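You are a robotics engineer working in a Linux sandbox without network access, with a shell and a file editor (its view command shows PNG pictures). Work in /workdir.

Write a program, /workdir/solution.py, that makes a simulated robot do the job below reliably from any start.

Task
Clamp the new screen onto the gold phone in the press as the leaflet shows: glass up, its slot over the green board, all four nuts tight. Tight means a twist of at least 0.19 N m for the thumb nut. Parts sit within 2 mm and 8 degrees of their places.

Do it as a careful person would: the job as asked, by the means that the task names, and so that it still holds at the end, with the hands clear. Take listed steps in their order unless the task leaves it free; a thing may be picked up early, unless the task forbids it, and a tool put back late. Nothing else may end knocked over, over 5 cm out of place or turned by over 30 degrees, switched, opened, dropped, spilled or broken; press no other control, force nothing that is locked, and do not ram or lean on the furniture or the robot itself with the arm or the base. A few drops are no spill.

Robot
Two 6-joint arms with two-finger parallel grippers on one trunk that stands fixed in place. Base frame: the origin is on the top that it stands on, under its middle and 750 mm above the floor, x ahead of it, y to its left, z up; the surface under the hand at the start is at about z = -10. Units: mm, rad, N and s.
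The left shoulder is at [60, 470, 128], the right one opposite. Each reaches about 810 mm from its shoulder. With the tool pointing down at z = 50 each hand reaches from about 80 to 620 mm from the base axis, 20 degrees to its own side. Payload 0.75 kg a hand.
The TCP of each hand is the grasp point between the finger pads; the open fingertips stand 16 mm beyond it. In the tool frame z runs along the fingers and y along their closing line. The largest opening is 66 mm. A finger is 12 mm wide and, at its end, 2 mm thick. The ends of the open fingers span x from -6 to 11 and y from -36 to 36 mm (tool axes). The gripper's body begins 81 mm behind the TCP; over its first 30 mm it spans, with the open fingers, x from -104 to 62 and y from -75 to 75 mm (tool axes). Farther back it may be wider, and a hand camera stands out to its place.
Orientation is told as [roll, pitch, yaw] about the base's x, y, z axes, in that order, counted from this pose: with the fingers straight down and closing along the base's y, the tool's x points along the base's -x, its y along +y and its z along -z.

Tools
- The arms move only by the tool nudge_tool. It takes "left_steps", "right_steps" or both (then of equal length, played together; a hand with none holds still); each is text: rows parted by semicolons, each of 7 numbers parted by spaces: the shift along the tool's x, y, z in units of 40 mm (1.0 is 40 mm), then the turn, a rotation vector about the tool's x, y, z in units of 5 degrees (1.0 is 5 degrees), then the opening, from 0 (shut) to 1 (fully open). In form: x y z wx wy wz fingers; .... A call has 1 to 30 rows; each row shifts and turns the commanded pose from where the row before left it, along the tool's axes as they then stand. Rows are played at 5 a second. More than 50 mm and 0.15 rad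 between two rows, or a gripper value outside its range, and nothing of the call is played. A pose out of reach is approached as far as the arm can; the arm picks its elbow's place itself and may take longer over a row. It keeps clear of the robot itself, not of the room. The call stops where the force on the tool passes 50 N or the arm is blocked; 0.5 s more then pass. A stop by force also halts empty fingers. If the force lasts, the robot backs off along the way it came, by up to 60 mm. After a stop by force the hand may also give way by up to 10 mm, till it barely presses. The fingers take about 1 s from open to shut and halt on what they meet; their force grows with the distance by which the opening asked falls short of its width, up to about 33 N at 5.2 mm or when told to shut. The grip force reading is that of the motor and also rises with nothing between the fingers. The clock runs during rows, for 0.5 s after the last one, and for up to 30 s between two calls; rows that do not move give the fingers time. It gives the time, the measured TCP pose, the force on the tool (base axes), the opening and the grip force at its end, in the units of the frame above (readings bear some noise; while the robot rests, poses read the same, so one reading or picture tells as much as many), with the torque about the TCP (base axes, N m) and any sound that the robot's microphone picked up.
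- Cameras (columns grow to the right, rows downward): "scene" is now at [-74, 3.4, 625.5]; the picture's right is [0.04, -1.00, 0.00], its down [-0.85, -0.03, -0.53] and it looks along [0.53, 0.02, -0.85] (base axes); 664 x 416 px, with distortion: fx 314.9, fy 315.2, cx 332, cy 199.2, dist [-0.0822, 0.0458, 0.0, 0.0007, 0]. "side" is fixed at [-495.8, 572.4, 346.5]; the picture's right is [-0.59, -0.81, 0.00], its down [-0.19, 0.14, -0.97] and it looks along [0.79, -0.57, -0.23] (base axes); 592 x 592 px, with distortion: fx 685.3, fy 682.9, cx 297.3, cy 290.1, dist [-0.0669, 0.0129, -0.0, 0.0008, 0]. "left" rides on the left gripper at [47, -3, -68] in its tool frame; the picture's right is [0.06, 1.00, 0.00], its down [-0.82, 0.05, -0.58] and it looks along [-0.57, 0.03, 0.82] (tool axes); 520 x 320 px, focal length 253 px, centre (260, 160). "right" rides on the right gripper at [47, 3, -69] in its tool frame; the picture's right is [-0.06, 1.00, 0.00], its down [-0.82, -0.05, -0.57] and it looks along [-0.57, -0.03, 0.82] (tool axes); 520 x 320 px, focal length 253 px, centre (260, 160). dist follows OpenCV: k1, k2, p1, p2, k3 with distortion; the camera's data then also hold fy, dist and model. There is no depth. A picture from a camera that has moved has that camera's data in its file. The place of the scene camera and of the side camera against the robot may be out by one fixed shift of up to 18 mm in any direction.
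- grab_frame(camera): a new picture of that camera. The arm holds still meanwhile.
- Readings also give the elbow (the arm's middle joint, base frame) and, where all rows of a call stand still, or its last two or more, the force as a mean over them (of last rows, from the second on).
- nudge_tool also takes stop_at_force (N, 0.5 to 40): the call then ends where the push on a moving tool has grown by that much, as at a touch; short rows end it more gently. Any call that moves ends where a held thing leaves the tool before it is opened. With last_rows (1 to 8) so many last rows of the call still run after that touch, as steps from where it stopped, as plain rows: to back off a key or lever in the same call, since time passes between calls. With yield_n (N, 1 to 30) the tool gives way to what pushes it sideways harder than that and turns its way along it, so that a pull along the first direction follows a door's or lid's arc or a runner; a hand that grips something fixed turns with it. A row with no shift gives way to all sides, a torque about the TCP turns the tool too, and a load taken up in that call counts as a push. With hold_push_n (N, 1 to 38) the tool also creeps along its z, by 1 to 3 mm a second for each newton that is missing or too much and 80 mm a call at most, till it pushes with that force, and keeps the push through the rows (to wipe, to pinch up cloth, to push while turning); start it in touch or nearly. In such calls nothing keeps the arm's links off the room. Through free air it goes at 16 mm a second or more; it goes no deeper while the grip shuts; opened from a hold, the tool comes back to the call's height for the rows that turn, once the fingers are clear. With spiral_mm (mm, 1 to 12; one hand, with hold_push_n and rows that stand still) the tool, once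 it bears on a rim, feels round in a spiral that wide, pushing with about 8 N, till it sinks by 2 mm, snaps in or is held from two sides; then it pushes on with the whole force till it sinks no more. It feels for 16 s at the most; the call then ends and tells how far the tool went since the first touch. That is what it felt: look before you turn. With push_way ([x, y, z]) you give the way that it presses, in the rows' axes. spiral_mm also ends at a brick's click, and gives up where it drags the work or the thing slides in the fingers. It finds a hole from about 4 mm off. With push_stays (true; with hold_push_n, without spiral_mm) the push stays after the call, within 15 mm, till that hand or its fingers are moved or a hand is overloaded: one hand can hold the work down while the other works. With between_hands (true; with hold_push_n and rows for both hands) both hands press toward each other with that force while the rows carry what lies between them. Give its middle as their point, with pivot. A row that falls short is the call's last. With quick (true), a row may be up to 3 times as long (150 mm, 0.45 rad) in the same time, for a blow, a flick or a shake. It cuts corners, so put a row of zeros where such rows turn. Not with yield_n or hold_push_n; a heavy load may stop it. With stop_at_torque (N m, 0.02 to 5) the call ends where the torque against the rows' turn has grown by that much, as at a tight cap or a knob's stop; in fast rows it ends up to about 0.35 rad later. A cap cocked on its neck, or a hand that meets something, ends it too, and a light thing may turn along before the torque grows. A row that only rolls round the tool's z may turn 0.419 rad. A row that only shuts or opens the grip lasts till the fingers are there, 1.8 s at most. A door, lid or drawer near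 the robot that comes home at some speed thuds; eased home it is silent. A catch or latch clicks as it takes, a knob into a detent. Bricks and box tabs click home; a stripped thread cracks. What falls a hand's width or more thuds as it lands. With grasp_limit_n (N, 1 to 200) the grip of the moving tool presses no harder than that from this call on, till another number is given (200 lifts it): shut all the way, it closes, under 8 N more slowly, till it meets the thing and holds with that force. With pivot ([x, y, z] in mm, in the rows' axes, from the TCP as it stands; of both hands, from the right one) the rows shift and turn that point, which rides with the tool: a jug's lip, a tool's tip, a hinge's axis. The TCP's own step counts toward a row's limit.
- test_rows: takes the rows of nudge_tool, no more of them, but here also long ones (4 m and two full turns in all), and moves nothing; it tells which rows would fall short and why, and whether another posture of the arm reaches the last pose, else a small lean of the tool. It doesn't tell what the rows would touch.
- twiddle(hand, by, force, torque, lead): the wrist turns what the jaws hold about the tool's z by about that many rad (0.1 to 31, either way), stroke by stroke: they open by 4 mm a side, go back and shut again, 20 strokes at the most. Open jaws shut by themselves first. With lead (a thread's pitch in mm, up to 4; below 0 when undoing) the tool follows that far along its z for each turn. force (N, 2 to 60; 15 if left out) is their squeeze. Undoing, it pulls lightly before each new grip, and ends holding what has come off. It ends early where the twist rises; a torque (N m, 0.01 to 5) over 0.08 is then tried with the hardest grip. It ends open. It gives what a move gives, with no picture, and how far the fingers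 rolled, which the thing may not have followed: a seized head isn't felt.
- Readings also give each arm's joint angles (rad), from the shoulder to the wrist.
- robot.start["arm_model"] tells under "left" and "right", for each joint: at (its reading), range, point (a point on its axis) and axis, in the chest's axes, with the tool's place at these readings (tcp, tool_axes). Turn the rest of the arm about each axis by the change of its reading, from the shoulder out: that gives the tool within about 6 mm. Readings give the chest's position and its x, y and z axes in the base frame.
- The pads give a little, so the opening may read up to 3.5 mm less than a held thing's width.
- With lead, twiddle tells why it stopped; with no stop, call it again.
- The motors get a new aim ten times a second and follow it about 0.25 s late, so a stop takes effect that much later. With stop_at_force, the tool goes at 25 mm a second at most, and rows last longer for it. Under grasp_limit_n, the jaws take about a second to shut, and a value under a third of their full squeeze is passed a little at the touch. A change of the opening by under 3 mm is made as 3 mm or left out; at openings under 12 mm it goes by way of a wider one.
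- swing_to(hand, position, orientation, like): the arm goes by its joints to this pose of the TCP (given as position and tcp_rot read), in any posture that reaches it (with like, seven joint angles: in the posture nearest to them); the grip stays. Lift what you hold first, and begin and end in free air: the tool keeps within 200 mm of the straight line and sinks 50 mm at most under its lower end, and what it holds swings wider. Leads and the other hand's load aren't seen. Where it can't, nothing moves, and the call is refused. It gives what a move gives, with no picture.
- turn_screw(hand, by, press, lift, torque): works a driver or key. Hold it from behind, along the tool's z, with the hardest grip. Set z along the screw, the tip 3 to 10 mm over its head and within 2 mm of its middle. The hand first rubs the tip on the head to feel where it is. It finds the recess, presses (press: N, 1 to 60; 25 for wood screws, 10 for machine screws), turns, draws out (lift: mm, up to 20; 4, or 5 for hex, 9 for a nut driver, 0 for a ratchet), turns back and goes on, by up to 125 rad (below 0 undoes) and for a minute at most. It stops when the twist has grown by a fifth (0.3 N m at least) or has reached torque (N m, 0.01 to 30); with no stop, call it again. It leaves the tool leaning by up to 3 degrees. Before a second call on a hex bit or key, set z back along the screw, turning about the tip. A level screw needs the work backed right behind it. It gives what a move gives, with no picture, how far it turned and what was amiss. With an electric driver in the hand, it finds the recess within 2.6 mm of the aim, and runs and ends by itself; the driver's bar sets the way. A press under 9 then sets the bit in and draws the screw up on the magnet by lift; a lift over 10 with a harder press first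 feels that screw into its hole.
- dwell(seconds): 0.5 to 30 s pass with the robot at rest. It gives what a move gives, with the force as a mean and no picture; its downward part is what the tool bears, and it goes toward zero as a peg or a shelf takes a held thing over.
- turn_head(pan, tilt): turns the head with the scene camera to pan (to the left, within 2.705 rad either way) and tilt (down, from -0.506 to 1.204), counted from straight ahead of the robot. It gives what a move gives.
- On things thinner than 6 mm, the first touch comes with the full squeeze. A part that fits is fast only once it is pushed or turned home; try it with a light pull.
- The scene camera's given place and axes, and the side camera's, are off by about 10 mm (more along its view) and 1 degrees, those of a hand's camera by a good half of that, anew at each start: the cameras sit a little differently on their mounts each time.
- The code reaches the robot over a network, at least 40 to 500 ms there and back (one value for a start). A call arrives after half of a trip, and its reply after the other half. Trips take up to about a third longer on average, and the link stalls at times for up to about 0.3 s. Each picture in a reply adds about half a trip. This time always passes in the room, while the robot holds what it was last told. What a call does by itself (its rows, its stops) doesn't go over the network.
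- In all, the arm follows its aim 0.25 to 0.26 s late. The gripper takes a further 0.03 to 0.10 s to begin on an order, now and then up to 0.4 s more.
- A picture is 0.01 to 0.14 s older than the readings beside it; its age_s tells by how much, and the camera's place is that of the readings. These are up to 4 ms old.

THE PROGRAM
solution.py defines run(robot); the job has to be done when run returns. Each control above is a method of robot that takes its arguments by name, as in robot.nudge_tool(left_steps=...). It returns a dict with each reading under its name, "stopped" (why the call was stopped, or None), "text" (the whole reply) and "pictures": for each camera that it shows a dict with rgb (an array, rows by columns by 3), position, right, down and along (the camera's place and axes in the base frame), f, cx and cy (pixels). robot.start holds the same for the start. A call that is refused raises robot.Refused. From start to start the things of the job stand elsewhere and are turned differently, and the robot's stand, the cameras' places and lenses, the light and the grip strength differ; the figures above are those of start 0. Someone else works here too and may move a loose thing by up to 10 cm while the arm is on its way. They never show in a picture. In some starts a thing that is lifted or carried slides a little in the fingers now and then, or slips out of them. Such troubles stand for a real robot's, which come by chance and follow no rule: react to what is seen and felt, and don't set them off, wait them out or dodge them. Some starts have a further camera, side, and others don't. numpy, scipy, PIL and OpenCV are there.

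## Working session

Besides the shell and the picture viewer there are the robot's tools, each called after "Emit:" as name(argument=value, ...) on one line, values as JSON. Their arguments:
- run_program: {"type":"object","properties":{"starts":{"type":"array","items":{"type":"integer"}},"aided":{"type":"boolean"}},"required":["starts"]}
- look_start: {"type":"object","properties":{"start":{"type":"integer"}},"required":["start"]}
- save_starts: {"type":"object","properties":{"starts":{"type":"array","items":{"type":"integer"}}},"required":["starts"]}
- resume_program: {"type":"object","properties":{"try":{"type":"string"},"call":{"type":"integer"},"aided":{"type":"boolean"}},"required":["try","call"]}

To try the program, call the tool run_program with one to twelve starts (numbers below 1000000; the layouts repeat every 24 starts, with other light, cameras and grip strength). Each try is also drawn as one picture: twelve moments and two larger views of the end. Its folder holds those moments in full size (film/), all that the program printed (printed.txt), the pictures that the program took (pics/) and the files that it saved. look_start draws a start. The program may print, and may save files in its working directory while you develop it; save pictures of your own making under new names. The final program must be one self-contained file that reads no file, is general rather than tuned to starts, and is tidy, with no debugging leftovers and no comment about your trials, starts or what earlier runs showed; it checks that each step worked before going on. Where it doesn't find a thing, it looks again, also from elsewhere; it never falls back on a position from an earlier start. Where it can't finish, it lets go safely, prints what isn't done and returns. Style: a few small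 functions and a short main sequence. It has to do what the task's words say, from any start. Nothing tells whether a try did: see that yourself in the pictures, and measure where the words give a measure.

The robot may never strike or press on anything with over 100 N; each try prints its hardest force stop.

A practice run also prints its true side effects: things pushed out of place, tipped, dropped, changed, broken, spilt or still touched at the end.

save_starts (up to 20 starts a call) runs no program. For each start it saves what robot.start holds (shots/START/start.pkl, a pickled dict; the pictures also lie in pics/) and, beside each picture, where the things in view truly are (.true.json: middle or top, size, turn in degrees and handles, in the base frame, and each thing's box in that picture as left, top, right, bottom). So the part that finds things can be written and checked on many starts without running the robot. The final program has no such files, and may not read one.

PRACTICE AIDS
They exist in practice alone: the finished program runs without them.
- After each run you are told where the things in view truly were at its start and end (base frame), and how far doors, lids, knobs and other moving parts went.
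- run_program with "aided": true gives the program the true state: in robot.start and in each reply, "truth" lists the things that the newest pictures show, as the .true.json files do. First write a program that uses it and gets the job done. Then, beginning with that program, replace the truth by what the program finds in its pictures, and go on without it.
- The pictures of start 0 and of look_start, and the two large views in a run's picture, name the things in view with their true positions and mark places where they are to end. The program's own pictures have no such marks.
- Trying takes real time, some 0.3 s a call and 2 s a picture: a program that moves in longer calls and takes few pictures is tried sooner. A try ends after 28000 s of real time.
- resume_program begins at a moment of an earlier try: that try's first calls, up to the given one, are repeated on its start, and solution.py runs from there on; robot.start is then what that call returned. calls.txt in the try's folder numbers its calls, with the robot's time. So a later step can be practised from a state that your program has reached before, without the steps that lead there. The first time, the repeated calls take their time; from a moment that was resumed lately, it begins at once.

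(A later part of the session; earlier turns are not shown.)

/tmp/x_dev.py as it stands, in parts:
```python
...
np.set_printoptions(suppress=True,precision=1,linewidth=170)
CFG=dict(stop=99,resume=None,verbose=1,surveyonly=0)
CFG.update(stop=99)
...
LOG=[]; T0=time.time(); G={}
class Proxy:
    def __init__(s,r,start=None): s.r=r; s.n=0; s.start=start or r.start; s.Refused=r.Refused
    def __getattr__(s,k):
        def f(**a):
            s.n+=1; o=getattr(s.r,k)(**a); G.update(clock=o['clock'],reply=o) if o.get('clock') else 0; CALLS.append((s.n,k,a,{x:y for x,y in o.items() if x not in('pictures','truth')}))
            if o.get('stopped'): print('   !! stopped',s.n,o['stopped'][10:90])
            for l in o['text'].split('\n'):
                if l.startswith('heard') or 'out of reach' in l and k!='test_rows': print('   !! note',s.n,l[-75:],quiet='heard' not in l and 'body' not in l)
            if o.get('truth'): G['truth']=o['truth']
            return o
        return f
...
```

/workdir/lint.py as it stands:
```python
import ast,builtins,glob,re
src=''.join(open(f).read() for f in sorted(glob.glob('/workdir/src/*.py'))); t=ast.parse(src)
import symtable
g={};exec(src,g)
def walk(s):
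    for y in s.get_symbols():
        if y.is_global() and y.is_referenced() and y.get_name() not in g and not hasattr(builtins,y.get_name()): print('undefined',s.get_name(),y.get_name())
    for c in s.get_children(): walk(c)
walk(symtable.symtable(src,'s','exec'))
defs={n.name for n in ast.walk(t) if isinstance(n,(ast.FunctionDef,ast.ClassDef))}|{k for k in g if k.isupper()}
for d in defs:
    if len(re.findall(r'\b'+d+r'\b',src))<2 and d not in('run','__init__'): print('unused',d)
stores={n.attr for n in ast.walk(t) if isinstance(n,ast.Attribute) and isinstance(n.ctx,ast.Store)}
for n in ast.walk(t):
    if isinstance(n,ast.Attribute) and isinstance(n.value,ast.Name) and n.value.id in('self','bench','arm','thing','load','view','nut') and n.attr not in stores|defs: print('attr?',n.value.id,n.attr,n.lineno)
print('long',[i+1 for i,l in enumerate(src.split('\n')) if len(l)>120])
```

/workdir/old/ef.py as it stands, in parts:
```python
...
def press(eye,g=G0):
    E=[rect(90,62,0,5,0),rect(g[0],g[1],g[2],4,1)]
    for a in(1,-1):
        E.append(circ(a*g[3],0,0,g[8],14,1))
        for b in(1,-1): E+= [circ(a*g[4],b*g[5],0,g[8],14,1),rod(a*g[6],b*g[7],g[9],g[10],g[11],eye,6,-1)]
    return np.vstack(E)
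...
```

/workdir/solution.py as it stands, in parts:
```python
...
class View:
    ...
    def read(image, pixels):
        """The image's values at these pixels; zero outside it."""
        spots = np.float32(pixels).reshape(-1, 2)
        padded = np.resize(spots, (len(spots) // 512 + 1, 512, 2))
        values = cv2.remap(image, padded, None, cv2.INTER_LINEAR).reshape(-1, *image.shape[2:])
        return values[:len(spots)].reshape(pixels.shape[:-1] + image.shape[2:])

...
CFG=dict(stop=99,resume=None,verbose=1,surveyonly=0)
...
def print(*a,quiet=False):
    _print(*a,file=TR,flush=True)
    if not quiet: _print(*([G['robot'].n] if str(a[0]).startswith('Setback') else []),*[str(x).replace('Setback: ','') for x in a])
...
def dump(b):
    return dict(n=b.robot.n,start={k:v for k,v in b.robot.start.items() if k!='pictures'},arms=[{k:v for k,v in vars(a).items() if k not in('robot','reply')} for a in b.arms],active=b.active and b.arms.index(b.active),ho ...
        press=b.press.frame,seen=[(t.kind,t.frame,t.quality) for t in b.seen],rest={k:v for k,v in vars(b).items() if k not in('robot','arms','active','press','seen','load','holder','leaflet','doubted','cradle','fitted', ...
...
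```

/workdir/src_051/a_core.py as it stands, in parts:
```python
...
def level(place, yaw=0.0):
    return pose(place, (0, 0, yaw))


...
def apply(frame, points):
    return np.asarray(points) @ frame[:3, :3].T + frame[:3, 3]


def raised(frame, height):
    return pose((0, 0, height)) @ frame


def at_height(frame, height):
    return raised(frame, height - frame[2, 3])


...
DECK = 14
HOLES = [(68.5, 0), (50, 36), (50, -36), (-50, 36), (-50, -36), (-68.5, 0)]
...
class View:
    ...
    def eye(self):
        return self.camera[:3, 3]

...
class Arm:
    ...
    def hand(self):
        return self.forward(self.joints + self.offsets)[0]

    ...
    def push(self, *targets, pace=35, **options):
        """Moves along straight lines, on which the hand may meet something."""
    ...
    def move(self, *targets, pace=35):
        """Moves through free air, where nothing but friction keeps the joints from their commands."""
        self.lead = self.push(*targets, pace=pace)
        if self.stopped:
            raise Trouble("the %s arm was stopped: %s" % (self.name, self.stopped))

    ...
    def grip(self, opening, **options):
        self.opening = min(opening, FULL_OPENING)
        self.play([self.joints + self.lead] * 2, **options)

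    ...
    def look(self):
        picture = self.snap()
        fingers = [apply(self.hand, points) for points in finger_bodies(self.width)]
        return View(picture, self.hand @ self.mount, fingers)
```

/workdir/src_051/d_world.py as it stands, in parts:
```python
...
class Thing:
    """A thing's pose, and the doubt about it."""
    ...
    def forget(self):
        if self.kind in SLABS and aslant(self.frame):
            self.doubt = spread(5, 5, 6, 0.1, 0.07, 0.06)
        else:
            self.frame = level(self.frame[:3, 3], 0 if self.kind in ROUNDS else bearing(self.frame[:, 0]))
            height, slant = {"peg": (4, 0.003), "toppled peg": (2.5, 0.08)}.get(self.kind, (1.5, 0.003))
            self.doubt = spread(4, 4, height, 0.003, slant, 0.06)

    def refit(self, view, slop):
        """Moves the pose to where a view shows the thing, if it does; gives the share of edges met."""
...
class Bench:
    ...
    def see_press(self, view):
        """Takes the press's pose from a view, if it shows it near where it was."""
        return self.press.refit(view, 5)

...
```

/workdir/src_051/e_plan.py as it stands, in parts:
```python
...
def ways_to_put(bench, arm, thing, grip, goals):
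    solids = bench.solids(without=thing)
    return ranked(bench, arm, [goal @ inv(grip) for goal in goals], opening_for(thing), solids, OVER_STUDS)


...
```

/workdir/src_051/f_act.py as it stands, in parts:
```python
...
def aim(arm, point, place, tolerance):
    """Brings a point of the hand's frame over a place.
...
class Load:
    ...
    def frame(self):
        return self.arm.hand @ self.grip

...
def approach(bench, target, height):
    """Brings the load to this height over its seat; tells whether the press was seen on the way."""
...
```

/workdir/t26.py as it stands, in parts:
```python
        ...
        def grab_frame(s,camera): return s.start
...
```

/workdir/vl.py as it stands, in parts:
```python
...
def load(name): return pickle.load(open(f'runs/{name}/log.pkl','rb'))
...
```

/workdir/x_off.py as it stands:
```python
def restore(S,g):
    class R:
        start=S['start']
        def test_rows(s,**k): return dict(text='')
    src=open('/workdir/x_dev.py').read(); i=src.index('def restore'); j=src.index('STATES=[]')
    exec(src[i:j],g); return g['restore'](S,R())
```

```bash
cd /workdir && ./tt 051_start49 320 335; echo; ./tt 051_start63 340 374 | grep -v "refit press\|load"; echo;  ./tt 051_start50 290 305| grep -v "refit press"
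```

```text
 320 load 0.92 [-3.2 0. 2. ] pitch 0.0
 320 refit press 0.00 [0. 0. 0. 0. 0. 0.] z-0.0
 321 move z77.0 [ 1.8 3.1 1.3 -0.1 -0.2 0.5] F [-0.4 1.4 3.3]
 322 move z45.3 [ 0.7 -1.3 -2.1 0.1 -0. -0.1] F [-0.9 2.4 2.9]
 323 load 0.98 [-3.2 0. 2. ] pitch 0.0
 323 refit press 0.87 [-0.1 -0.3 0.5 0. 0.2 -0.1] z0.4
 325 trim [-1.1 0.5] moved [-1. 1.]
 326 lower z38.1 [ 0.1 -0.1 1.7 0.1 -0.1 -0. ] F [0.2 0.6 3.2]
 327 lower z31.7 [-1. 0.4 1.6 0.3 0.1 0.4] F [-0.1 1.2 2.2]
 328 lower z25.3 [ 0.6 0.6 2.4 -0. -0.1 -0. ] F [ 0.1 -0.4 8.9]
 329 grip 61.5 4.4
 330 grip 66.0 0.0
 331 move z86.0 [-0.5 -0.5 2.2 0. 0.1 0.2] F [-1. -1.6 -4.5]
 332 grip 66.0 0.0
 333 refit press 0.85 [-0.1 -0.1 0. 0.1 -0. 0. ] z0.5
 333 refit screen 1.00 [ 1.7 -0.3 0.1 -0. 0. -0. ] z25.9
 333 CONFIRM screen [ 1.6 -0.4 0.1]
step 8 pad call 333 t 558
 334 move z200.5 [-0. 0.7 -1.5 0.2 -0.2 -0.2] F [-0.9 -0.3 -4.8]
 335 refit press 0.95 [ 0. -0. -0. -0. -0. -0.] z0.2
 335 refit peg 0.73 [ 1.3 -0.3 0. 0. -0. 0.3] z5.6
 335 refit peg 0.70 [-0.3 -0.8 -0. -0. -0. -0.3] z5.4
 STOCK 335 8 -> 7

 341 trim [-2.3 0.5] moved [-4.1 0.8]
 343 trim [ 0.9 -0.1] moved [-0. -0.1]
 344 lower z0.4 [ 1.7 -0.2 1.2 0.1 -0.4 -0.1] F [2.9 1. 3.9]
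 345 refit phone 0.78 [ 0.2 0. -0.1 0. 0. 0. ] z1.3
 346 grip 62.6 18.9
 347 move z26.6 [ 2.5 -0.5 -2.8 0. -0. 0. ] F [ 2.1 -0.1 -5.6]
 350 move z110.3 [ 0. -4.8 -7. -1.5 -1.6 -0. ] F [ -3.5 -10.2 -3.6]
 352 move z77.0 [-0.2 1.4 2.7 0.1 -0. 0. ] F [-0.9 1.9 3. ]
 353 move z47.7 [ 0.5 1.1 -1.1 -0.1 0.1 0. ] F [-1.1 0.8 2.3]
 356 trim [-0.3 -1.5] moved [-0.5 -1.6]
 357 lower z40.9 [ 0.2 0.1 2. 0.2 0. -0. ] F [-0.2 1.6 2.9]
 358 lower z29.1 [ 0.5 0.6 1.2 0.3 0. -0. ] F [1.3 0.5 3. ]
 359 lower z17.3 [ 0.4 1.5 2.3 0.5 -0. -0. ] F [-0.5 -0.5 6.3]
 360 grip 62.9 4.0
 361 grip 66.1 0.2
 362 move z86.0 [ 0. 0.3 -0.2 -0. -0.1 0. ] F [ 0.8 0.9 -5.8]
 363 grip 66.1 0.0
 364 refit phone 0.92 [-4.7 -0.2 1.1 0. -0.1 1.8] z18.7
 365 move z142.6 [ 0.9 -4.4 1.5 0. -0. -0. ] F [ 2.7 6.6 -1.1]
 366 refit phone 0.93 [-4.8 -0.4 1.2 -0.1 -0.1 1.8] z18.6
 367 move z142.6 [-0.8 2.7 -1. 0.4 0.2 0.1] F [ -4.7 -10.5 -3.8]
 368 refit phone 0.95 [-4.8 -0.3 1.3 -0. -0. 1.8] z18.5
 369 move z142.6 [ 0. -0.5 1. 0.2 -0.1 -0. ] F [ 3.1 6.4 -1.1]
 370 refit phone 0.94 [-4.9 -0.3 1.5 -0. -0.1 1.8] z18.8
 TROUBLE 370 confirm
Setback: the phone does not lie on its seat.
 371 grip 66.1 0.1
 372 move z143.5 [ 0. 0. 0. 0. -0. 0.] F [1.6 5.2 0.1]
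 373 move z200.1 [-0.7 -0.5 0.3 -0.2 0. -0.2] F [-0.6 0.2 -5.2]
step 6 phone call 374 t 534

 290 load 0.71 0.71 0.69 [ -1.9 0.2 -11.2] pitch 7.9
 291 grip 10.4 5.8
 292 grip 22.2 0.1
 293 move z86.0 [ 0.6 0.4 -0.6 0.2 -0.2 0.2] F [-0.9 1.9 -5.3]
 294 grip 66.0 0.0
 295 refit peg 0.00 [0. 0. 0. 0. 0. 0.] z5.0
 296 move z130.0 [ 1.1 -0. -0.3 -0.2 -0.2 -0.2] F [-0.1 7.5 -2.5]
 297 refit peg 0.00 [0. 0. 0. 0. 0. 0.] z6.1
 298 move z130.0 [ 0.2 -0.8 0.1 -0.1 -0.2 0.2] F [-0.1 6.5 -2.1]
 299 refit peg 0.00 [0. 0. 0. 0. 0. 0.] z6.2
 300 move z130.0 [-1.7 0.6 0.5 -0.1 0.5 -0.1] F [-0.4 -3.6 0.2]
 301 refit peg 0.00 [0. 0. 0. 0. 0. 0.] z5.6
 TROUBLE 301 confirm
Setback: the peg does not lie on its seat.
 302 grip 66.0 0.1
 303 move z130.5 [-0. 0.1 -0. 0. 0. -0. ] F [-0.2 -1.1 -0.9]
 304 move z200.9 [-0.1 -0.6 -0.7 0. -0.2 -0.3] F [-3.6 11.2 -5.1]
 305 refit peg 0.00 [0. 0. 0. 0. 0. 0.] z4.6
 305 refit peg 0.00 [0. 0. 0. 0. 0. 0.] z4.5
 STOCK 305 4 -> 0
step 0 peg call 305 t 410
```

```bash
cd /workdir && cat > x_rep.py <<'E'
import pickle, numpy as np
MODE='same'
#CFG
CASES=[('051_start55',347,351),('051_start49',326,331),('051_start63',357,362),('051_start50',286,293)]
def show(T):
    P=[t for t in T if 'press base' in t['name']]
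    if not P: return 'no press'
    P=P[0]; a=np.radians(P['yaw']); R=np.array([[np.cos(a),np.sin(a)],[-np.sin(a),np.cos(a)]])
    s='P%s/%d/%d'%(P['centre'],P['yaw'],P['tilt'])
    for t in T:
        p=R@(np.array(t['centre'])-P['centre'])[:2]
        if 'peg' in t['name'] or np.hypot(*p)<20 and t is not P: s+=' (%.0f %.0f %.0f t%d)'%(*p,t['centre'][2]-P['foot_top_z'][0],t['tilt'])
    return s.replace('.0','')
def run(robot):
    for name,a,b in CASES:
        C=pickle.load(open('/workdir/runs/%s/calls.pkl'%name,'rb'))
        if abs(C[a][3]['clock']-robot.start['clock'])<.3: break
    print(name,robot.start['clock'],show(robot.start.get('truth',[])))
    for n in range(a+1,b+1):
        _,k,args,old=C[n]; args=dict(args); key=[x for x in args if 'steps' in x]
        if key and MODE!='same':
            rows=np.array([r.split() for r in args[key[0]].split(';')],float)
            if MODE=='slow':
                rows=[np.r_[r[:6]/m,r[6]] for r in rows for m in [min(int(np.linalg.norm(r[:3])*40/2)+1,10)] for _ in range(m)][:30]
            else: rows[0,:2]+=MODE/40
            args[key[0]]='; '.join(' '.join('%.5f'%x for x in r) for r in rows)
        o=getattr(robot,k)(**args); arm=key[0][:-6] if key else 'right'
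        print(n,np.round(np.subtract(o[arm+'_position'],old[arm+'_position']),1) if key else '', 'thud' in o['text'],show(o.get('truth',[])))
    print(show(robot.grab_frame(camera='scene')['truth']))
E
python3 - <<'E'
import pickle
for s in (55,49,63,50):
    L=pickle.load(open('runs/051_start%d/log.pkl'%s,'rb'))
    pickle.dump({c[0]:c for c in L['calls'] if 270<c[0]<380},open('runs/051_start%d/calls.pkl'%s,'wb'))
E
./tt 051_start50 283 290 | grep -v refit; cp x_rep.py solution.py
```

```text
 283 move z77.0 [ 0.4 -0.4 -1.1 0. -0.2 -0.5] F [-0.4 -2.3 4.8]
 284 move z28.6 [-0.9 0.7 0.1 -0. 0.3 0. ] F [-1.1 -0.4 4.3]
 285 load 0.76 0.82 0.83 [ -1.7 0.2 -11.2] pitch 8.1
 287 trim [1.5 0.8] moved [1.3 0.8]
 288 lower z21.0 [ 0.2 -1.8 1.3 -0.2 -0.1 0.1] F [-0.7 -2.6 3.7]
 289 lower z13.1 [-0.3 -0.8 4.5 0. 0.1 0.1] F [-0.9 -0.1 12.7]
 290 load 0.71 0.71 0.69 [ -1.9 0.2 -11.2] pitch 7.9
```

Emit:
resume_program(try="051_start55", call=347, aided=true)

```text
start 55: the program ran to its end; ended at 538 s after 5 calls; force stops 0; side effects: press peg0 on the floor; press base is still touched; picture: runs/052_start55/film.png
truly, at the start (base frame, mm): press base middle [275.0, -86.0, 37.0], turned -98.0 degrees; brass peg middle [132.0, -196.0, 18.0], turned 50.0 degrees; brass peg middle [169.0, 45.0, 18.0], turned 120.0 degrees; brass peg middle [357.0, 94.0, 18.0], turned -45.0 degrees; brass peg middle [400.0, 111.0, 18.0], turned 163.0 degrees; brass peg middle [142.0, 114.0, 18.0], turned 112.0 degrees; brass peg middle [354.0, -223.0, 18.0], turned 138.0 degrees; gold phone middle [40.0, -139.0, 4.0], turned -83.0 degrees; new screen middle [206.0, -330.0, 12.0], turned 6.0 degrees; blue rubber pad middle [248.0, -496.0, 3.0], turned 109.0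 degrees; pressure plate middle [516.0, -495.0, 5.0], turned -145.0 degrees; red clamp bar middle [381.0, -95.0, 5.0], turned -6.0 degrees; red clamp bar middle [408.0, -281.0, 5.0], turned -1.0 degrees; yellow washer middle [219.0, -232.0, 3.0], turned 89.0 degrees; yellow washer middle [92.0, 190.0, 3.0], turned 60.0 degrees; yellow washer middle [289.0, 221.0, 3.0], turned -103.0 degrees
truly, at the end (base frame, mm): press base middle [276.0, -86.0, 37.0], turned -98.0 degrees; brass peg middle [-396.0, -349.0, -734.0], turned 3.0 degrees; brass peg middle [389.0, -316.0, 6.0], turned -1.0 degrees; brass peg middle [181.0, -13.0, 6.0], turned -28.0 degrees; brass peg middle [320.0, -40.0, 22.0], turned 158.0 degrees; brass peg middle [185.0, -164.0, 11.0], turned 36.0 degrees; brass peg middle [285.0, -15.0, 22.0], turned -112.0 degrees; gold phone middle [275.0, -86.0, 21.0], turned -99.0 degrees; new screen middle [206.0, -330.0, 12.0], turned 6.0 degrees; blue rubber pad middle [248.0, -496.0, 3.0], turned 109.0 degrees; pressure plate middle [516.0, -495.0, 5.0], turned -145.0 degrees; red clamp bar middle [381.0, -95.0, 5.0], turned -6.0 degrees; red clamp bar middle [408.0, -281.0, 5.0], turned -1.0 degrees; yellow washer middle [220.0, -242.0, 3.0], turned 115.0 degrees; yellow washer middle [92.0, 190.0, 3.0], turned 60.0 degrees; yellow washer middle [289.0, 221.0, 3.0], turned -103.0 degrees
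051_start55 531.5 P[276, -86, 37]/-98/0 (88 -180 6 t90) (203 139 6 t90) (-59 -104 6 t90) (-52 37 22 t1) (90 -79 11 t114) (-72 -1 22 t0) (1 -1 37 t7)
348 [-0.2 -0.2  0.4] True P[276, -86, 37]/-98/0 (144 -486 -635 t84) (212 144 6 t90) (-59 -104 6 t90) (-52 37 23 t4) (90 -79 11 t114) (-72 -1 22 t0) (-1 -1 28 t6)
349 [0.4 0.2 0. ] False P[276, -86, 37]/-98/0 (354 -629 -734 t90) (212 144 6 t90) (-59 -104 6 t90) (-52 37 23 t3) (90 -79 11 t114) (-72 -1 22 t0) (-1 -1 25 t5)
350 [-0.5  0.3 -0.1] False P[276, -86, 37]/-98/0 (354 -629 -734 t90) (212 144 6 t90) (-59 -104 6 t90) (-52 37 22 t0) (90 -79 11 t114) (-72 -1 22 t0) (0 -1 24 t5)
351 [ 0.6  0.2 -0.2] False P[276, -86, 37]/-98/0 (354 -629 -734 t90) (212 144 6 t90) (-59 -104 6 t90) (-52 37 22 t0) (90 -79 11 t114) (-72 -1 22 t0) (0 -1 21 t0)
P[276, -86, 37]/-98/0 (354 -629 -734 t90) (212 144 6 t90) (-59 -104 6 t90) (-52 37 22 t0) (90 -79 11 t114) (-72 -1 22 t0) (0 -1 21 t0)
```

```bash
cd /workdir && sed -i "s/('051_start55',347,351)/('051_start55',345,348)/" x_rep.py && cp x_rep.py solution.py
```

```text
(no output)
```

Emit:
resume_program(try="051_start55", call=345, aided=true)

```text
start 55: the program crashed; ended at 528 s after 0 calls; force stops 0; side effects: press phone is still touched; picture: runs/053_start55/film.png
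truly, at the start (base frame, mm): press base middle [275.0, -86.0, 37.0], turned -98.0 degrees; brass peg middle [132.0, -196.0, 18.0], turned 50.0 degrees; brass peg middle [169.0, 45.0, 18.0], turned 120.0 degrees; brass peg middle [357.0, 94.0, 18.0], turned -45.0 degrees; brass peg middle [400.0, 111.0, 18.0], turned 163.0 degrees; brass peg middle [142.0, 114.0, 18.0], turned 112.0 degrees; brass peg middle [354.0, -223.0, 18.0], turned 138.0 degrees; gold phone middle [40.0, -139.0, 4.0], turned -83.0 degrees; new screen middle [206.0, -330.0, 12.0], turned 6.0 degrees; blue rubber pad middle [248.0, -496.0, 3.0], turned 109.0 degrees; pressure plate middle [516.0, -495.0, 5.0], turned -145.0 degrees; red clamp bar middle [381.0, -95.0, 5.0], turned -6.0 degrees; red clamp bar middle [408.0, -281.0, 5.0], turned -1.0 degrees; yellow washer middle [219.0, -232.0, 3.0], turned 89.0 degrees; yellow washer middle [92.0, 190.0, 3.0], turned 60.0 degrees; yellow washer middle [289.0, 221.0, 3.0], turned -103.0 degrees
truly, at the end (base frame, mm): press base middle [275.0, -86.0, 37.0], turned -98.0 degrees; brass peg middle [266.0, -156.0, 22.0], turned 27.0 degrees; brass peg middle [305.0, -142.0, 22.0], turned 116.0 degrees; brass peg middle [245.0, -29.0, 22.0], turned -114.0 degrees; brass peg middle [320.0, -39.0, 22.0], turned 146.0 degrees; brass peg middle [232.0, -132.0, 22.0], turned 164.0 degrees; brass peg middle [285.0, -16.0, 22.0], turned 154.0 degrees; gold phone middle [275.0, -87.0, 50.0], turned -98.0 degrees; new screen middle [206.0, -330.0, 12.0], turned 6.0 degrees; blue rubber pad middle [248.0, -496.0, 3.0], turned 109.0 degrees; pressure plate middle [516.0, -495.0, 5.0], turned -145.0 degrees; red clamp bar middle [381.0, -95.0, 5.0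], turned -6.0 degrees; red clamp bar middle [408.0, -281.0, 5.0], turned -1.0 degrees; yellow washer middle [219.0, -232.0, 3.0], turned 89.0 degrees; yellow washer middle [92.0, 190.0, 3.0], turned 60.0 degrees; yellow washer middle [289.0, 221.0, 3.0], turned -103.0 degrees
Traceback (most recent call last):
  File "solution.py", line 17, in run
    if abs(C[a][3]['clock']-robot.start['clock'])<.3: break
           ~~~~~~~^^^^^^^^^
KeyError: 'clock'
```

Emit:
resume_program(try="051_start63", call=357, aided=true)

```text
start 63: the program crashed; ended at 556 s after 0 calls; force stops 0; side effects: press phone is still touched; picture: runs/054_start63/film.png
truly, at the start (base frame, mm): press base middle [191.0, -33.0, 38.0], turned 171.0 degrees; brass peg middle [412.0, -32.0, 19.0], turned 143.0 degrees; brass peg middle [394.0, 26.0, 19.0], turned 124.0 degrees; brass peg middle [70.0, 134.0, 19.0], turned 118.0 degrees; brass peg middle [424.0, 174.0, 19.0], turned -14.0 degrees; brass peg middle [321.0, -140.0, 19.0], turned 93.0 degrees; brass peg middle [361.0, 371.0, 19.0], turned 68.0 degrees; gold phone middle [540.0, -408.0, 4.0], turned 51.0 degrees; new screen middle [218.0, -295.0, 12.0], turned -26.0 degrees; blue rubber pad middle [415.0, -408.0, 3.0], turned 85.0 degrees; pressure plate middle [65.0, -267.0, 5.0], turned -73.0 degrees; red clamp bar middle [411.0, -137.0, 5.0], turned 6.0 degrees; red clamp bar middle [541.0, -241.0, 5.0], turned -88.0 degrees; yellow washer middle [154.0, 261.0, 3.0], turned -40.0 degrees; yellow washer middle [294.0, 260.0, 3.0], turned -97.0 degrees; yellow washer middle [428.0, 111.0, 3.0], turned 100.0 degrees
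truly, at the end (base frame, mm): press base middle [191.0, -33.0, 38.0], turned 171.0 degrees; brass peg middle [238.0, -79.0, 23.0], turned -60.0 degrees; brass peg middle [132.0, -63.0, 23.0], turned 131.0 degrees; brass peg middle [119.0, -22.0, 23.0], turned 155.0 degrees; brass peg middle [144.0, 14.0, 23.0], turned 52.0 degrees; brass peg middle [263.0, -44.0, 23.0], turned 130.0 degrees; brass peg middle [250.0, -3.0, 23.0], turned -137.0 degrees; gold phone middle [191.0, -33.0, 45.0], turned -9.0 degrees; new screen middle [218.0, -295.0, 12.0], turned -26.0 degrees; blue rubber pad middle [415.0, -408.0, 3.0], turned 85.0 degrees; pressure plate middle [65.0, -267.0, 5.0], turned -73.0 degrees; red clamp bar middle [411.0, -137.0, 5.0], turned 6.0 degrees; red clamp bar middle [541.0, -241.0, 5.0], turned -88.0 degrees; yellow washer middle [154.0, 261.0, 3.0], turned -40.0 degrees; yellow washer middle [294.0, 260.0, 3.0], turned -97.0 degrees; yellow washer middle [428.0, 111.0, 3.0], turned 100.0 degrees
Traceback (most recent call last):
  File "solution.py", line 17, in run
    if abs(C[a][3]['clock']-robot.start['clock'])<.3: break
           ~~~~~~~^^^^^^^^^
KeyError: 'clock'
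```

```bash
cd /workdir && python3 - <<'E'
s=open('x_rep.py').read()
s=s.replace("if abs(C[a][3]['clock']-robot.start['clock'])<.3: break","if name.endswith(WHO): break").replace("robot.start['clock'],","").replace("MODE='same'\n","MODE='same'; WHO='55'\n",1)
open('x_rep.py','w').write(s)
E
cp x_rep.py solution.py
```

```text
(no output)
```

Emit:
resume_program(try="051_start55", call=345, aided=true)

```text
start 55: the program ran to its end; ended at 534 s after 4 calls; force stops 0; side effects: press phone is still touched; picture: runs/055_start55/film.png
truly, at the start (base frame, mm): press base middle [275.0, -86.0, 37.0], turned -98.0 degrees; brass peg middle [132.0, -196.0, 18.0], turned 50.0 degrees; brass peg middle [169.0, 45.0, 18.0], turned 120.0 degrees; brass peg middle [357.0, 94.0, 18.0], turned -45.0 degrees; brass peg middle [400.0, 111.0, 18.0], turned 163.0 degrees; brass peg middle [142.0, 114.0, 18.0], turned 112.0 degrees; brass peg middle [354.0, -223.0, 18.0], turned 138.0 degrees; gold phone middle [40.0, -139.0, 4.0], turned -83.0 degrees; new screen middle [206.0, -330.0, 12.0], turned 6.0 degrees; blue rubber pad middle [248.0, -496.0, 3.0], turned 109.0 degrees; pressure plate middle [516.0, -495.0, 5.0], turned -145.0 degrees; red clamp bar middle [381.0, -95.0, 5.0], turned -6.0 degrees; red clamp bar middle [408.0, -281.0, 5.0], turned -1.0 degrees; yellow washer middle [219.0, -232.0, 3.0], turned 89.0 degrees; yellow washer middle [92.0, 190.0, 3.0], turned 60.0 degrees; yellow washer middle [289.0, 221.0, 3.0], turned -103.0 degrees
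truly, at the end (base frame, mm): press base middle [275.0, -86.0, 37.0], turned -98.0 degrees; brass peg middle [266.0, -156.0, 22.0], turned 27.0 degrees; brass peg middle [305.0, -142.0, 22.0], turned 116.0 degrees; brass peg middle [245.0, -29.0, 22.0], turned -113.0 degrees; brass peg middle [320.0, -39.0, 22.0], turned 146.0 degrees; brass peg middle [231.0, -132.0, 22.0], turned 164.0 degrees; brass peg middle [285.0, -15.0, 22.0], turned 154.0 degrees; gold phone middle [275.0, -85.0, 21.0], turned -98.0 degrees; new screen middle [206.0, -330.0, 12.0], turned 6.0 degrees; blue rubber pad middle [248.0, -496.0, 3.0], turned 109.0 degrees; pressure plate middle [516.0, -495.0, 5.0], turned -145.0 degrees; red clamp bar middle [381.0, -95.0, 5.0], turned -6.0 degrees; red clamp bar middle [408.0, -281.0, 5.0], turned -1.0 degrees; yellow washer middle [219.0, -232.0, 3.0], turned 89.0 degrees; yellow washer middle [92.0, 190.0, 3.0], turned 60.0 degrees; yellow washer middle [289.0, 221.0, 3.0], turned -103.0 degrees
051_start55 P[275, -86, 37]/-98/0 (71 1 22 t0) (51 38 22 t0) (-52 -38 22 t0) (-53 38 22 t0) (52 -36 22 t0) (-71 0 22 t0) (1 0 50 t0)
346 [-0.1  0.  -0.1] False P[275, -86, 37]/-98/0 (71 1 22 t0) (51 38 22 t0) (-52 -38 22 t0) (-53 38 22 t0) (52 -36 22 t0) (-71 0 22 t0) (-1 -0 44 t0)
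347 [0.1 0.7 0. ] False P[275, -86, 37]/-98/0 (71 1 22 t0) (51 38 22 t0) (-52 -38 22 t0) (-53 38 22 t0) (52 -37 22 t0) (-72 0 22 t0) (-1 -0 33 t0)
348 [-0.7 -1.3 -1.9] False P[275, -86, 37]/-98/0 (71 1 22 t0) (51 38 22 t0) (-52 -38 22 t0) (-53 38 22 t0) (52 -37 22 t0) (-72 0 22 t0) (-1 -0 22 t0)
P[275, -86, 37]/-98/0 (71 1 22 t0) (51 38 22 t0) (-52 -38 22 t0) (-53 38 22 t0) (52 -37 22 t0) (-72 0 22 t0) (-1 -0 21 t0)
```

```bash
cd /workdir && sed "s/^#CFG/WHO='63'/" x_rep.py > solution.py
```

```text
(no output)
```

Emit:
resume_program(try="051_start63", call=357, aided=true)

```text
start 63: the program ran to its end; ended at 563 s after 6 calls; force stops 0; side effects: none; picture: runs/056_start63/film.png
truly, at the start (base frame, mm): press base middle [191.0, -33.0, 38.0], turned 171.0 degrees; brass peg middle [412.0, -32.0, 19.0], turned 143.0 degrees; brass peg middle [394.0, 26.0, 19.0], turned 124.0 degrees; brass peg middle [70.0, 134.0, 19.0], turned 118.0 degrees; brass peg middle [424.0, 174.0, 19.0], turned -14.0 degrees; brass peg middle [321.0, -140.0, 19.0], turned 93.0 degrees; brass peg middle [361.0, 371.0, 19.0], turned 68.0 degrees; gold phone middle [540.0, -408.0, 4.0], turned 51.0 degrees; new screen middle [218.0, -295.0, 12.0], turned -26.0 degrees; blue rubber pad middle [415.0, -408.0, 3.0], turned 85.0 degrees; pressure plate middle [65.0, -267.0, 5.0], turned -73.0 degrees; red clamp bar middle [411.0, -137.0, 5.0], turned 6.0 degrees; red clamp bar middle [541.0, -241.0, 5.0], turned -88.0 degrees; yellow washer middle [154.0, 261.0, 3.0], turned -40.0 degrees; yellow washer middle [294.0, 260.0, 3.0], turned -97.0 degrees; yellow washer middle [428.0, 111.0, 3.0], turned 100.0 degrees
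truly, at the end (base frame, mm): press base middle [191.0, -33.0, 38.0], turned 171.0 degrees; brass peg middle [238.0, -79.0, 23.0], turned -60.0 degrees; brass peg middle [132.0, -63.0, 23.0], turned 131.0 degrees; brass peg middle [119.0, -22.0, 23.0], turned 155.0 degrees; brass peg middle [144.0, 14.0, 23.0], turned 35.0 degrees; brass peg middle [263.0, -44.0, 23.0], turned 130.0 degrees; brass peg middle [250.0, -3.0, 23.0], turned -136.0 degrees; gold phone middle [191.0, -33.0, 22.0], turned -8.0 degrees; new screen middle [218.0, -295.0, 12.0], turned -26.0 degrees; blue rubber pad middle [415.0, -408.0, 3.0], turned 85.0 degrees; pressure plate middle [65.0, -267.0, 5.0], turned -73.0 degrees; red clamp bar middle [411.0, -137.0, 5.0], turned 6.0 degrees; red clamp bar middle [541.0, -241.0, 5.0], turned -88.0 degrees; yellow washer middle [154.0, 261.0, 3.0], turned -40.0 degrees; yellow washer middle [294.0, 260.0, 3.0], turned -97.0 degrees; yellow washer middle [428.0, 111.0, 3.0], turned 100.0 degrees
051_start63 P[191, -33, 38]/171/0 (-54 38 24 t0) (54 39 24 t0) (73 0 24 t0) (54 -39 24 t0) (-73 -0 24 t0) (-54 -39 24 t0) (0 0 46 t1)
358 [-0.2 -0.1 -0.6] False P[191, -33, 38]/171/0 (-54 38 24 t0) (54 39 24 t0) (73 0 24 t0) (54 -39 24 t0) (-73 -0 24 t0) (-54 -39 24 t0) (0 0 33 t1)
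359 [ 0.1  0.  -0.3] False P[191, -33, 38]/171/0 (-54 38 24 t0) (54 39 24 t0) (73 0 24 t0) (54 -39 24 t2) (-73 -0 24 t0) (-53 -40 24 t1) (-1 -1 23 t0)
360 [ 0.1  0.  -0.3] False P[191, -33, 38]/171/0 (-54 38 24 t0) (54 39 24 t0) (73 0 24 t0) (54 -39 24 t3) (-73 -0 24 t0) (-53 -40 24 t1) (-1 -1 23 t0)
361 [-0.2  0.2  0.1] False P[191, -33, 38]/171/0 (-54 38 24 t0) (54 39 24 t0) (73 0 24 t0) (54 -39 24 t0) (-73 -0 24 t0) (-54 -39 24 t0) (0 0 23 t0)
362 [-0.1 -0.5  0.2] False P[191, -33, 38]/171/0 (-54 38 24 t0) (54 39 24 t0) (73 0 24 t0) (54 -39 24 t0) (-73 -0 24 t0) (-54 -39 24 t0) (0 0 23 t0)
P[191, -33, 38]/171/0 (-54 38 24 t0) (54 39 24 t0) (73 0 24 t0) (54 -39 24 t0) (-73 -0 24 t0) (-54 -39 24 t0) (0 0 23 t0)
```

```bash
cd /workdir && python3 - <<'E'
s=open('x_dev.py').read()
s=s.replace("CFG=dict(stop=99,","CFG=dict(limit=7000,stop=99,")
s=s.replace("            s.n+=1; o=getattr","            if time.time()-T0>CFG['limit']: print('TIME LIMIT'); raise Halt\n            s.n+=1; o=getattr")
s=s.replace("if o.get('truth'): G['truth']=o['truth']","if o.get('truth'): G['truth']=o['truth']; watch(s.n)")
s=s.replace("class Proxy:",'''def true_pegs():
    T=G['truth']; P=[t for t in T if 'press base' in t['name']]
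    if not P or 'bench' not in G: return None
    F=level((*P[0]['centre'][:2],P[0]['foot_top_z'][0]),np.radians(P[0]['yaw'])); k=G['bench'].scale
    L=[(*apply(inv(F),t['centre']),t['tilt']) for t in T if 'peg' in t['name']]
    return [p for p in L if p[3]<12 and p[2]<23*k+7 and min(norm(np.array(p[:2])-np.array(h)*k) for h in HOLES)<4.5],L,P[0]
def watch(n):
    o=true_pegs()
    if o is None: return
    if len(o[0])<G.get('npeg',0):
        f=sys._getframe(2); names=[]
        while f and len(names)<6: names.append(f.f_code.co_name); f=f.f_back
        out=[p for p in o[1] if p not in o[0]]
        print('EJECT',n,G.get('npeg'),'->',len(o[0]),G.get('phase',''),'<'.join(names[2:]),[tuple(int(x) for x in p) for p in out if p[3]>12 or norm(p[:2])<90][:3],quiet=len(o[1])==6 and not any(p[3]>12 for p in out))
    G['npeg']=len(o[0])
class Proxy:''')
open('x_dev.py','w').write(s)
E
cat > x_slab.py <<'E'


_fit_in=fit_in
def fit_in(b,seats):
    if b.load.part!='phone': return _fit_in(b,seats)
    load,arm=b.load,b.load.arm; rng=np.random.default_rng(int(abs(b.press.frame[0,3])*100)); R=[]; t0=time.time()
    planned=next(ways_to_put(b,arm,load.thing,load.grip,b.press.frame@seats))
    seat=min(seats,key=lambda seat:norm(b.press.frame@seat@inv(load.grip)-planned[1]))
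    T=lambda off=np.eye(4):b.press.frame@seat@off@inv(load.grip)
    depth=(DECK+27)*b.scale-seat[2,3]; approach(b,T,depth+4)
    def note(phase):
        s,L,P=true_pegs(); ph=[t for t in G['truth'] if 'phone' in t['name']][0]
        R.append(dict(i=i,n=b.robot.n,phase=phase,pace=pace,off=off,pegs=len(s),tilts=[p[3] for p in s],zs=[p[2] for p in s],press=(P['centre'],P['yaw'],P['tilt']),phone=ph['tilt'],F=arm.support,e=(inv(b.press.frame@seat)@load.frame)[:3,3]))
    try:
      for i in range(70):
        pace=(35,2.5)[rng.integers(2)]; off=np.clip(rng.normal(0,1,3),-2,2)*(1,1,.012); O=level((*off[:2],0),off[2]); tag=' p%d %s'%(pace,np.round(off*(1,1,57),1))
        G['phase']='hover'; arm.move(raised(T(O),depth+4)); aim(arm,load.grip[:3,3],(b.press.frame@seat@O)[:3,3],.5); aimed=arm.hand; note('hover')
        for k,h in enumerate(np.linspace(depth-1.2,2,3)):
            G['phase']='down%d'%k+tag; arm.push(at_height(aimed,T()[2,3]+h-2.5),pace=pace); note('down%d'%k)
            if arm.hand[2,3]>T()[2,3]+h+4: break
        else:
            G['phase']='relax'+tag; arm.grip(0,grasp_limit_n=3); note('relax')
            G['phase']='open'+tag; arm.grip(66); note('open')
            G['phase']='centre'; v=arm.look(); b.see_press(v); th=Thing('phone',b.scale,b.press.frame@seat); th.refit(v,5)
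            g=load.grip.copy(); g[1,3]=0; arm.move(at_height(th.frame@inv(g),T()[2,3]+.5)); aim(arm,g[:3,3],th.frame[:3,3],.4)
            G['phase']='regrip'; g=inv(arm.hand)@th.frame; arm.grip(0,grasp_limit_n=20); load.grip[[0,2],3]=g[[0,2],3]; load.doubt=load.slide; note('regrip')
        G['phase']='lift'; arm.move(at_height(arm.hand,T()[2,3]+depth+5),pace=3); note('lift')
        b.press.forget(); b.see_press(load.look())
        if R[-1]['pegs']<3 or R[-1]['phone']>4 or time.time()-t0>1000: break
    except Exception: print(traceback.format_exc()[-200:])
    print('cycles',i+1,'pegs',R[-1]['pegs'],'tilt',R[-1]['phone']); pickle.dump(R,open('R.pkl','wb')); raise Halt
E
./dev "stop=99,limit=1900" x_slab.py && python3 lint.py | tail -3
```

```text
1904 solution.py
undefined top kind
undefined top size
long []
```

```bash
cd /workdir && sed -i "s/for i in range(70):/for i in range(CFG.get('cycles',70)):/" x_slab.py && ./dev "cycles=6,limit=1900,resume=('/workdir/runs/051_start63/log.pkl',324)" x_slab.py
```

```text
1904 solution.py
```

Emit:
resume_program(try="051_start63", call=324, aided=true)

```text
start 63: the program ran to its end; ended at 668 s after 118 calls; force stops 0; side effects: press phone is still touched; picture: runs/057_start63/film.png
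truly, at the start (base frame, mm): press base middle [191.0, -33.0, 38.0], turned 171.0 degrees; brass peg middle [412.0, -32.0, 19.0], turned 143.0 degrees; brass peg middle [394.0, 26.0, 19.0], turned 124.0 degrees; brass peg middle [70.0, 134.0, 19.0], turned 118.0 degrees; brass peg middle [424.0, 174.0, 19.0], turned -14.0 degrees; brass peg middle [321.0, -140.0, 19.0], turned 93.0 degrees; brass peg middle [361.0, 371.0, 19.0], turned 68.0 degrees; gold phone middle [540.0, -408.0, 4.0], turned 51.0 degrees; new screen middle [218.0, -295.0, 12.0], turned -26.0 degrees; blue rubber pad middle [415.0, -408.0, 3.0], turned 85.0 degrees; pressure plate middle [65.0, -267.0, 5.0], turned -73.0 degrees; red clamp bar middle [411.0, -137.0, 5.0], turned 6.0 degrees; red clamp bar middle [541.0, -241.0, 5.0], turned -88.0 degrees; yellow washer middle [154.0, 261.0, 3.0], turned -40.0 degrees; yellow washer middle [294.0, 260.0, 3.0], turned -97.0 degrees; yellow washer middle [428.0, 111.0, 3.0], turned 100.0 degrees
truly, at the end (base frame, mm): press base middle [191.0, -33.0, 38.0], turned 171.0 degrees; brass peg middle [238.0, -79.0, 23.0], turned -60.0 degrees; brass peg middle [133.0, -63.0, 23.0], turned 132.0 degrees; brass peg middle [118.0, -21.0, 23.0], turned 157.0 degrees; brass peg middle [144.0, 14.0, 23.0], turned 70.0 degrees; brass peg middle [264.0, -44.0, 23.0], turned 130.0 degrees; brass peg middle [250.0, -2.0, 23.0], turned -144.0 degrees; gold phone middle [191.0, -33.0, 50.0], turned -9.0 degrees; new screen middle [218.0, -295.0, 12.0], turned -26.0 degrees; blue rubber pad middle [415.0, -408.0, 3.0], turned 85.0 degrees; pressure plate middle [65.0, -267.0, 5.0], turned -73.0 degrees; red clamp bar middle [411.0, -137.0, 5.0], turned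 6.0 degrees; red clamp bar middle [541.0, -241.0, 5.0], turned -88.0 degrees; yellow washer middle [154.0, 261.0, 3.0], turned -40.0 degrees; yellow washer middle [294.0, 260.0, 3.0], turned -97.0 degrees; yellow washer middle [428.0, 111.0, 3.0], turned 100.0 degrees
cycles 6 pegs 6 tilt 0
end: fitted 6 call 442 t 556 cpu 9
```

```bash
cd /workdir; cat > t80.py <<'E'
import pickle,sys,numpy as np
np.set_printoptions(suppress=True,precision=1,linewidth=170)
R=pickle.load(open('runs/%s/R.pkl'%sys.argv[1],'rb'))
for r in R:
    if int(sys.argv[2])<=r['n']<=int(sys.argv[3]): print(r['i'],r['n'],r['phase'],r['pace'],r['off']*(1,1,57),r['tilts'],r['press'][0],r['press'][1:],r['phone'],r['F'],r['e'])
E
python3 t80.py 057_start63 0 420
```

```text
0 355 hover 2.5 [-0.9  1.3 -1.1] [0, 0, 0, 0, 0, 0] [191.0, -33.0, 38.0] (171.0, 0) 1 -1.2 [-1.3  1.6 28.9]
0 356 down0 2.5 [-0.9  1.3 -1.1] [0, 0, 0, 0, 0, 0] [191.0, -33.0, 38.0] (171.0, 0) 1 1.0 [-2.2 -0.4 23.9]
0 357 down1 2.5 [-0.9  1.3 -1.1] [0, 0, 0, 5, 0, 0] [191.0, -33.0, 38.0] (171.0, 0) 1 1.8 [-0.7  0.4 10.9]
0 358 down2 2.5 [-0.9  1.3 -1.1] [4, 0, 0, 1, 0, 0] [191.0, -33.0, 38.0] (171.0, 0) 1 4.9 [-1.2 -0.4  1.9]
0 359 relax 2.5 [-0.9  1.3 -1.1] [0, 0, 0, 5, 0, 0] [191.0, -33.0, 38.0] (171.0, 0) 0 4.7 [-1.2  0.2  1.5]
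0 360 open 2.5 [-0.9  1.3 -1.1] [0, 10, 0, 0, 0, 0] [191.0, -33.0, 38.0] (171.0, 0) 0 1.6 [-1.5 -0.8 -1.7]
0 365 regrip 2.5 [-0.9  1.3 -1.1] [0, 0, 0, 0, 0, 0] [191.0, -33.0, 38.0] (171.0, 0) 0 0.3 [-1.1 -0.6  1.5]
0 366 lift 2.5 [-0.9  1.3 -1.1] [0, 0, 0, 0, 0, 0] [191.0, -33.0, 38.0] (171.0, 0) 0 -6.5 [-1.9 -0.7 30.7]
1 370 hover 35 [-2.   0.6 -0.2] [0, 0, 0, 0, 0, 0] [191.0, -33.0, 38.0] (171.0, 0) 1 -1.2 [-2.5  1.1 32.5]
1 371 down0 35 [-2.   0.6 -0.2] [0, 0, 0, 0, 0, 0] [191.0, -33.0, 38.0] (171.0, 0) 0 2.6 [-2.1  2.  24. ]
1 372 down1 35 [-2.   0.6 -0.2] [0, 0, 3, 3, 0, 0] [191.0, -33.0, 38.0] (171.0, 0) 1 2.4 [-2.3  0.8 11.4]
1 373 down2 35 [-2.   0.6 -0.2] [0, 0, 6, 5, 0, 0] [191.0, -33.0, 38.0] (171.0, 0) 0 7.6 [-2.2  0.7  1.9]
1 374 relax 35 [-2.   0.6 -0.2] [0, 0, 6, 5, 0, 0] [191.0, -33.0, 38.0] (171.0, 0) 0 7.3 [-2.2  0.7  1.9]
1 375 open 35 [-2.   0.6 -0.2] [0, 0, 0, 5, 0, 0] [191.0, -33.0, 38.0] (171.0, 0) 0 3.0 [-2.4  0.3 -0.6]
1 380 regrip 35 [-2.   0.6 -0.2] [0, 0, 0, 0, 0, 0] [191.0, -33.0, 38.0] (171.0, 0) 0 0.2 [0.6 0.  1.5]
1 381 lift 35 [-2.   0.6 -0.2] [0, 0, 0, 0, 0, 0] [191.0, -33.0, 38.0] (171.0, 0) 0 -6.1 [ 0.8 -0.3 31.6]
2 385 hover 35 [-0.3  0.1  0.3] [0, 0, 0, 0, 0, 0] [191.0, -33.0, 38.0] (171.0, 0) 0 -1.3 [-0.5  0.3 31.5]
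2 386 down0 35 [-0.3  0.1  0.3] [0, 0, 0, 0, 0, 0] [191.0, -33.0, 38.0] (171.0, 0) 0 2.0 [-1.4 -0.7 22.9]
2 387 down1 35 [-0.3  0.1  0.3] [0, 0, 0, 0, 0, 0] [191.0, -33.0, 38.0] (171.0, 0) 0 1.6 [-1.4 -0.5 12.5]
2 388 down2 35 [-0.3  0.1  0.3] [0, 0, 0, 5, 0, 0] [191.0, -33.0, 38.0] (171.0, 0) 0 3.6 [-0.3  0.5  1.8]
2 389 relax 35 [-0.3  0.1  0.3] [0, 0, 0, 5, 0, 0] [191.0, -33.0, 38.0] (171.0, 0) 0 3.3 [-0.3  0.5  1.8]
2 390 open 35 [-0.3  0.1  0.3] [0, 2, 0, 0, 0, 0] [191.0, -33.0, 38.0] (171.0, 0) 0 5.3 [-0.5  0.5  1.2]
2 395 regrip 35 [-0.3  0.1  0.3] [0, 0, 0, 0, 0, 0] [191.0, -33.0, 38.0] (171.0, 0) 0 2.5 [-0.5 -0.   1.6]
2 396 lift 35 [-0.3  0.1  0.3] [0, 0, 0, 0, 0, 0] [191.0, -33.0, 38.0] (171.0, 0) 1 -6.3 [-1.5 -2.4 29.4]
3 400 hover 35 [-0.8  1.2 -0.6] [0, 0, 0, 0, 0, 0] [191.0, -33.0, 38.0] (171.0, 0) 0 -2.1 [-0.8  2.  32.3]
3 401 down0 35 [-0.8  1.2 -0.6] [0, 0, 0, 0, 0, 0] [191.0, -33.0, 38.0] (171.0, 0) 0 0.7 [-0.8  1.5 23.2]
3 402 down1 35 [-0.8  1.2 -0.6] [0, 0, 0, 0, 0, 0] [191.0, -33.0, 38.0] (171.0, 0) 0 1.5 [-0.3  0.7 11.6]
3 403 down2 35 [-0.8  1.2 -0.6] [0, 0, 0, 6, 0, 1] [191.0, -33.0, 38.0] (171.0, 0) 0 5.5 [-0.5  1.3  1.5]
3 404 relax 35 [-0.8  1.2 -0.6] [0, 0, 0, 6, 0, 1] [191.0, -33.0, 38.0] (171.0, 0) 0 9.8 [-0.4  1.4  1.3]
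3 405 open 35 [-0.8  1.2 -0.6] [0, 0, 0, 6, 0, 1] [191.0, -33.0, 38.0] (171.0, 0) 0 5.2 [-0.4  2.8  1.6]
3 410 regrip 35 [-0.8  1.2 -0.6] [0, 0, 0, 0, 0, 0] [191.0, -33.0, 38.0] (171.0, 0) 0 5.5 [-0.4  0.5  1.3]
3 411 lift 35 [-0.8  1.2 -0.6] [0, 0, 0, 0, 0, 0] [191.0, -33.0, 38.0] (171.0, 0) 0 -6.5 [-0.  -1.2 29.8]
4 415 hover 2.5 [-0.2 -0.8  0.2] [0, 0, 0, 0, 0, 0] [191.0, -33.0, 38.0] (171.0, 0) 1 -2.3 [-0.8 -0.7 31.8]
4 416 down0 2.5 [-0.2 -0.8  0.2] [0, 0, 0, 0, 0, 0] [191.0, -33.0, 38.0] (171.0, 0) 1 2.0 [ 0.7  0.5 24.1]
4 417 down1 2.5 [-0.2 -0.8  0.2] [0, 0, 0, 2, 0, 2] [191.0, -33.0, 38.0] (171.0, 0) 1 2.4 [ 0.9  1.4 13.6]
4 418 down2 2.5 [-0.2 -0.8  0.2] [0, 0, 0, 1, 0, 0] [191.0, -33.0, 38.0] (171.0, 0) 1 4.2 [0.8 0.8 2.4]
4 419 relax 2.5 [-0.2 -0.8  0.2] [0, 0, 0, 0, 0, 0] [191.0, -33.0, 38.0] (171.0, 0) 1 3.4 [0.8 0.7 1.9]
4 420 open 2.5 [-0.2 -0.8  0.2] [0, 0, 0, 0, 0, 0] [191.0, -33.0, 38.0] (171.0, 0) 0 3.4 [0.9 1.7 2. ]
```

```bash
cd /workdir; ./dev "limit=1800" x_slab.py
```

```text
1904 solution.py
```

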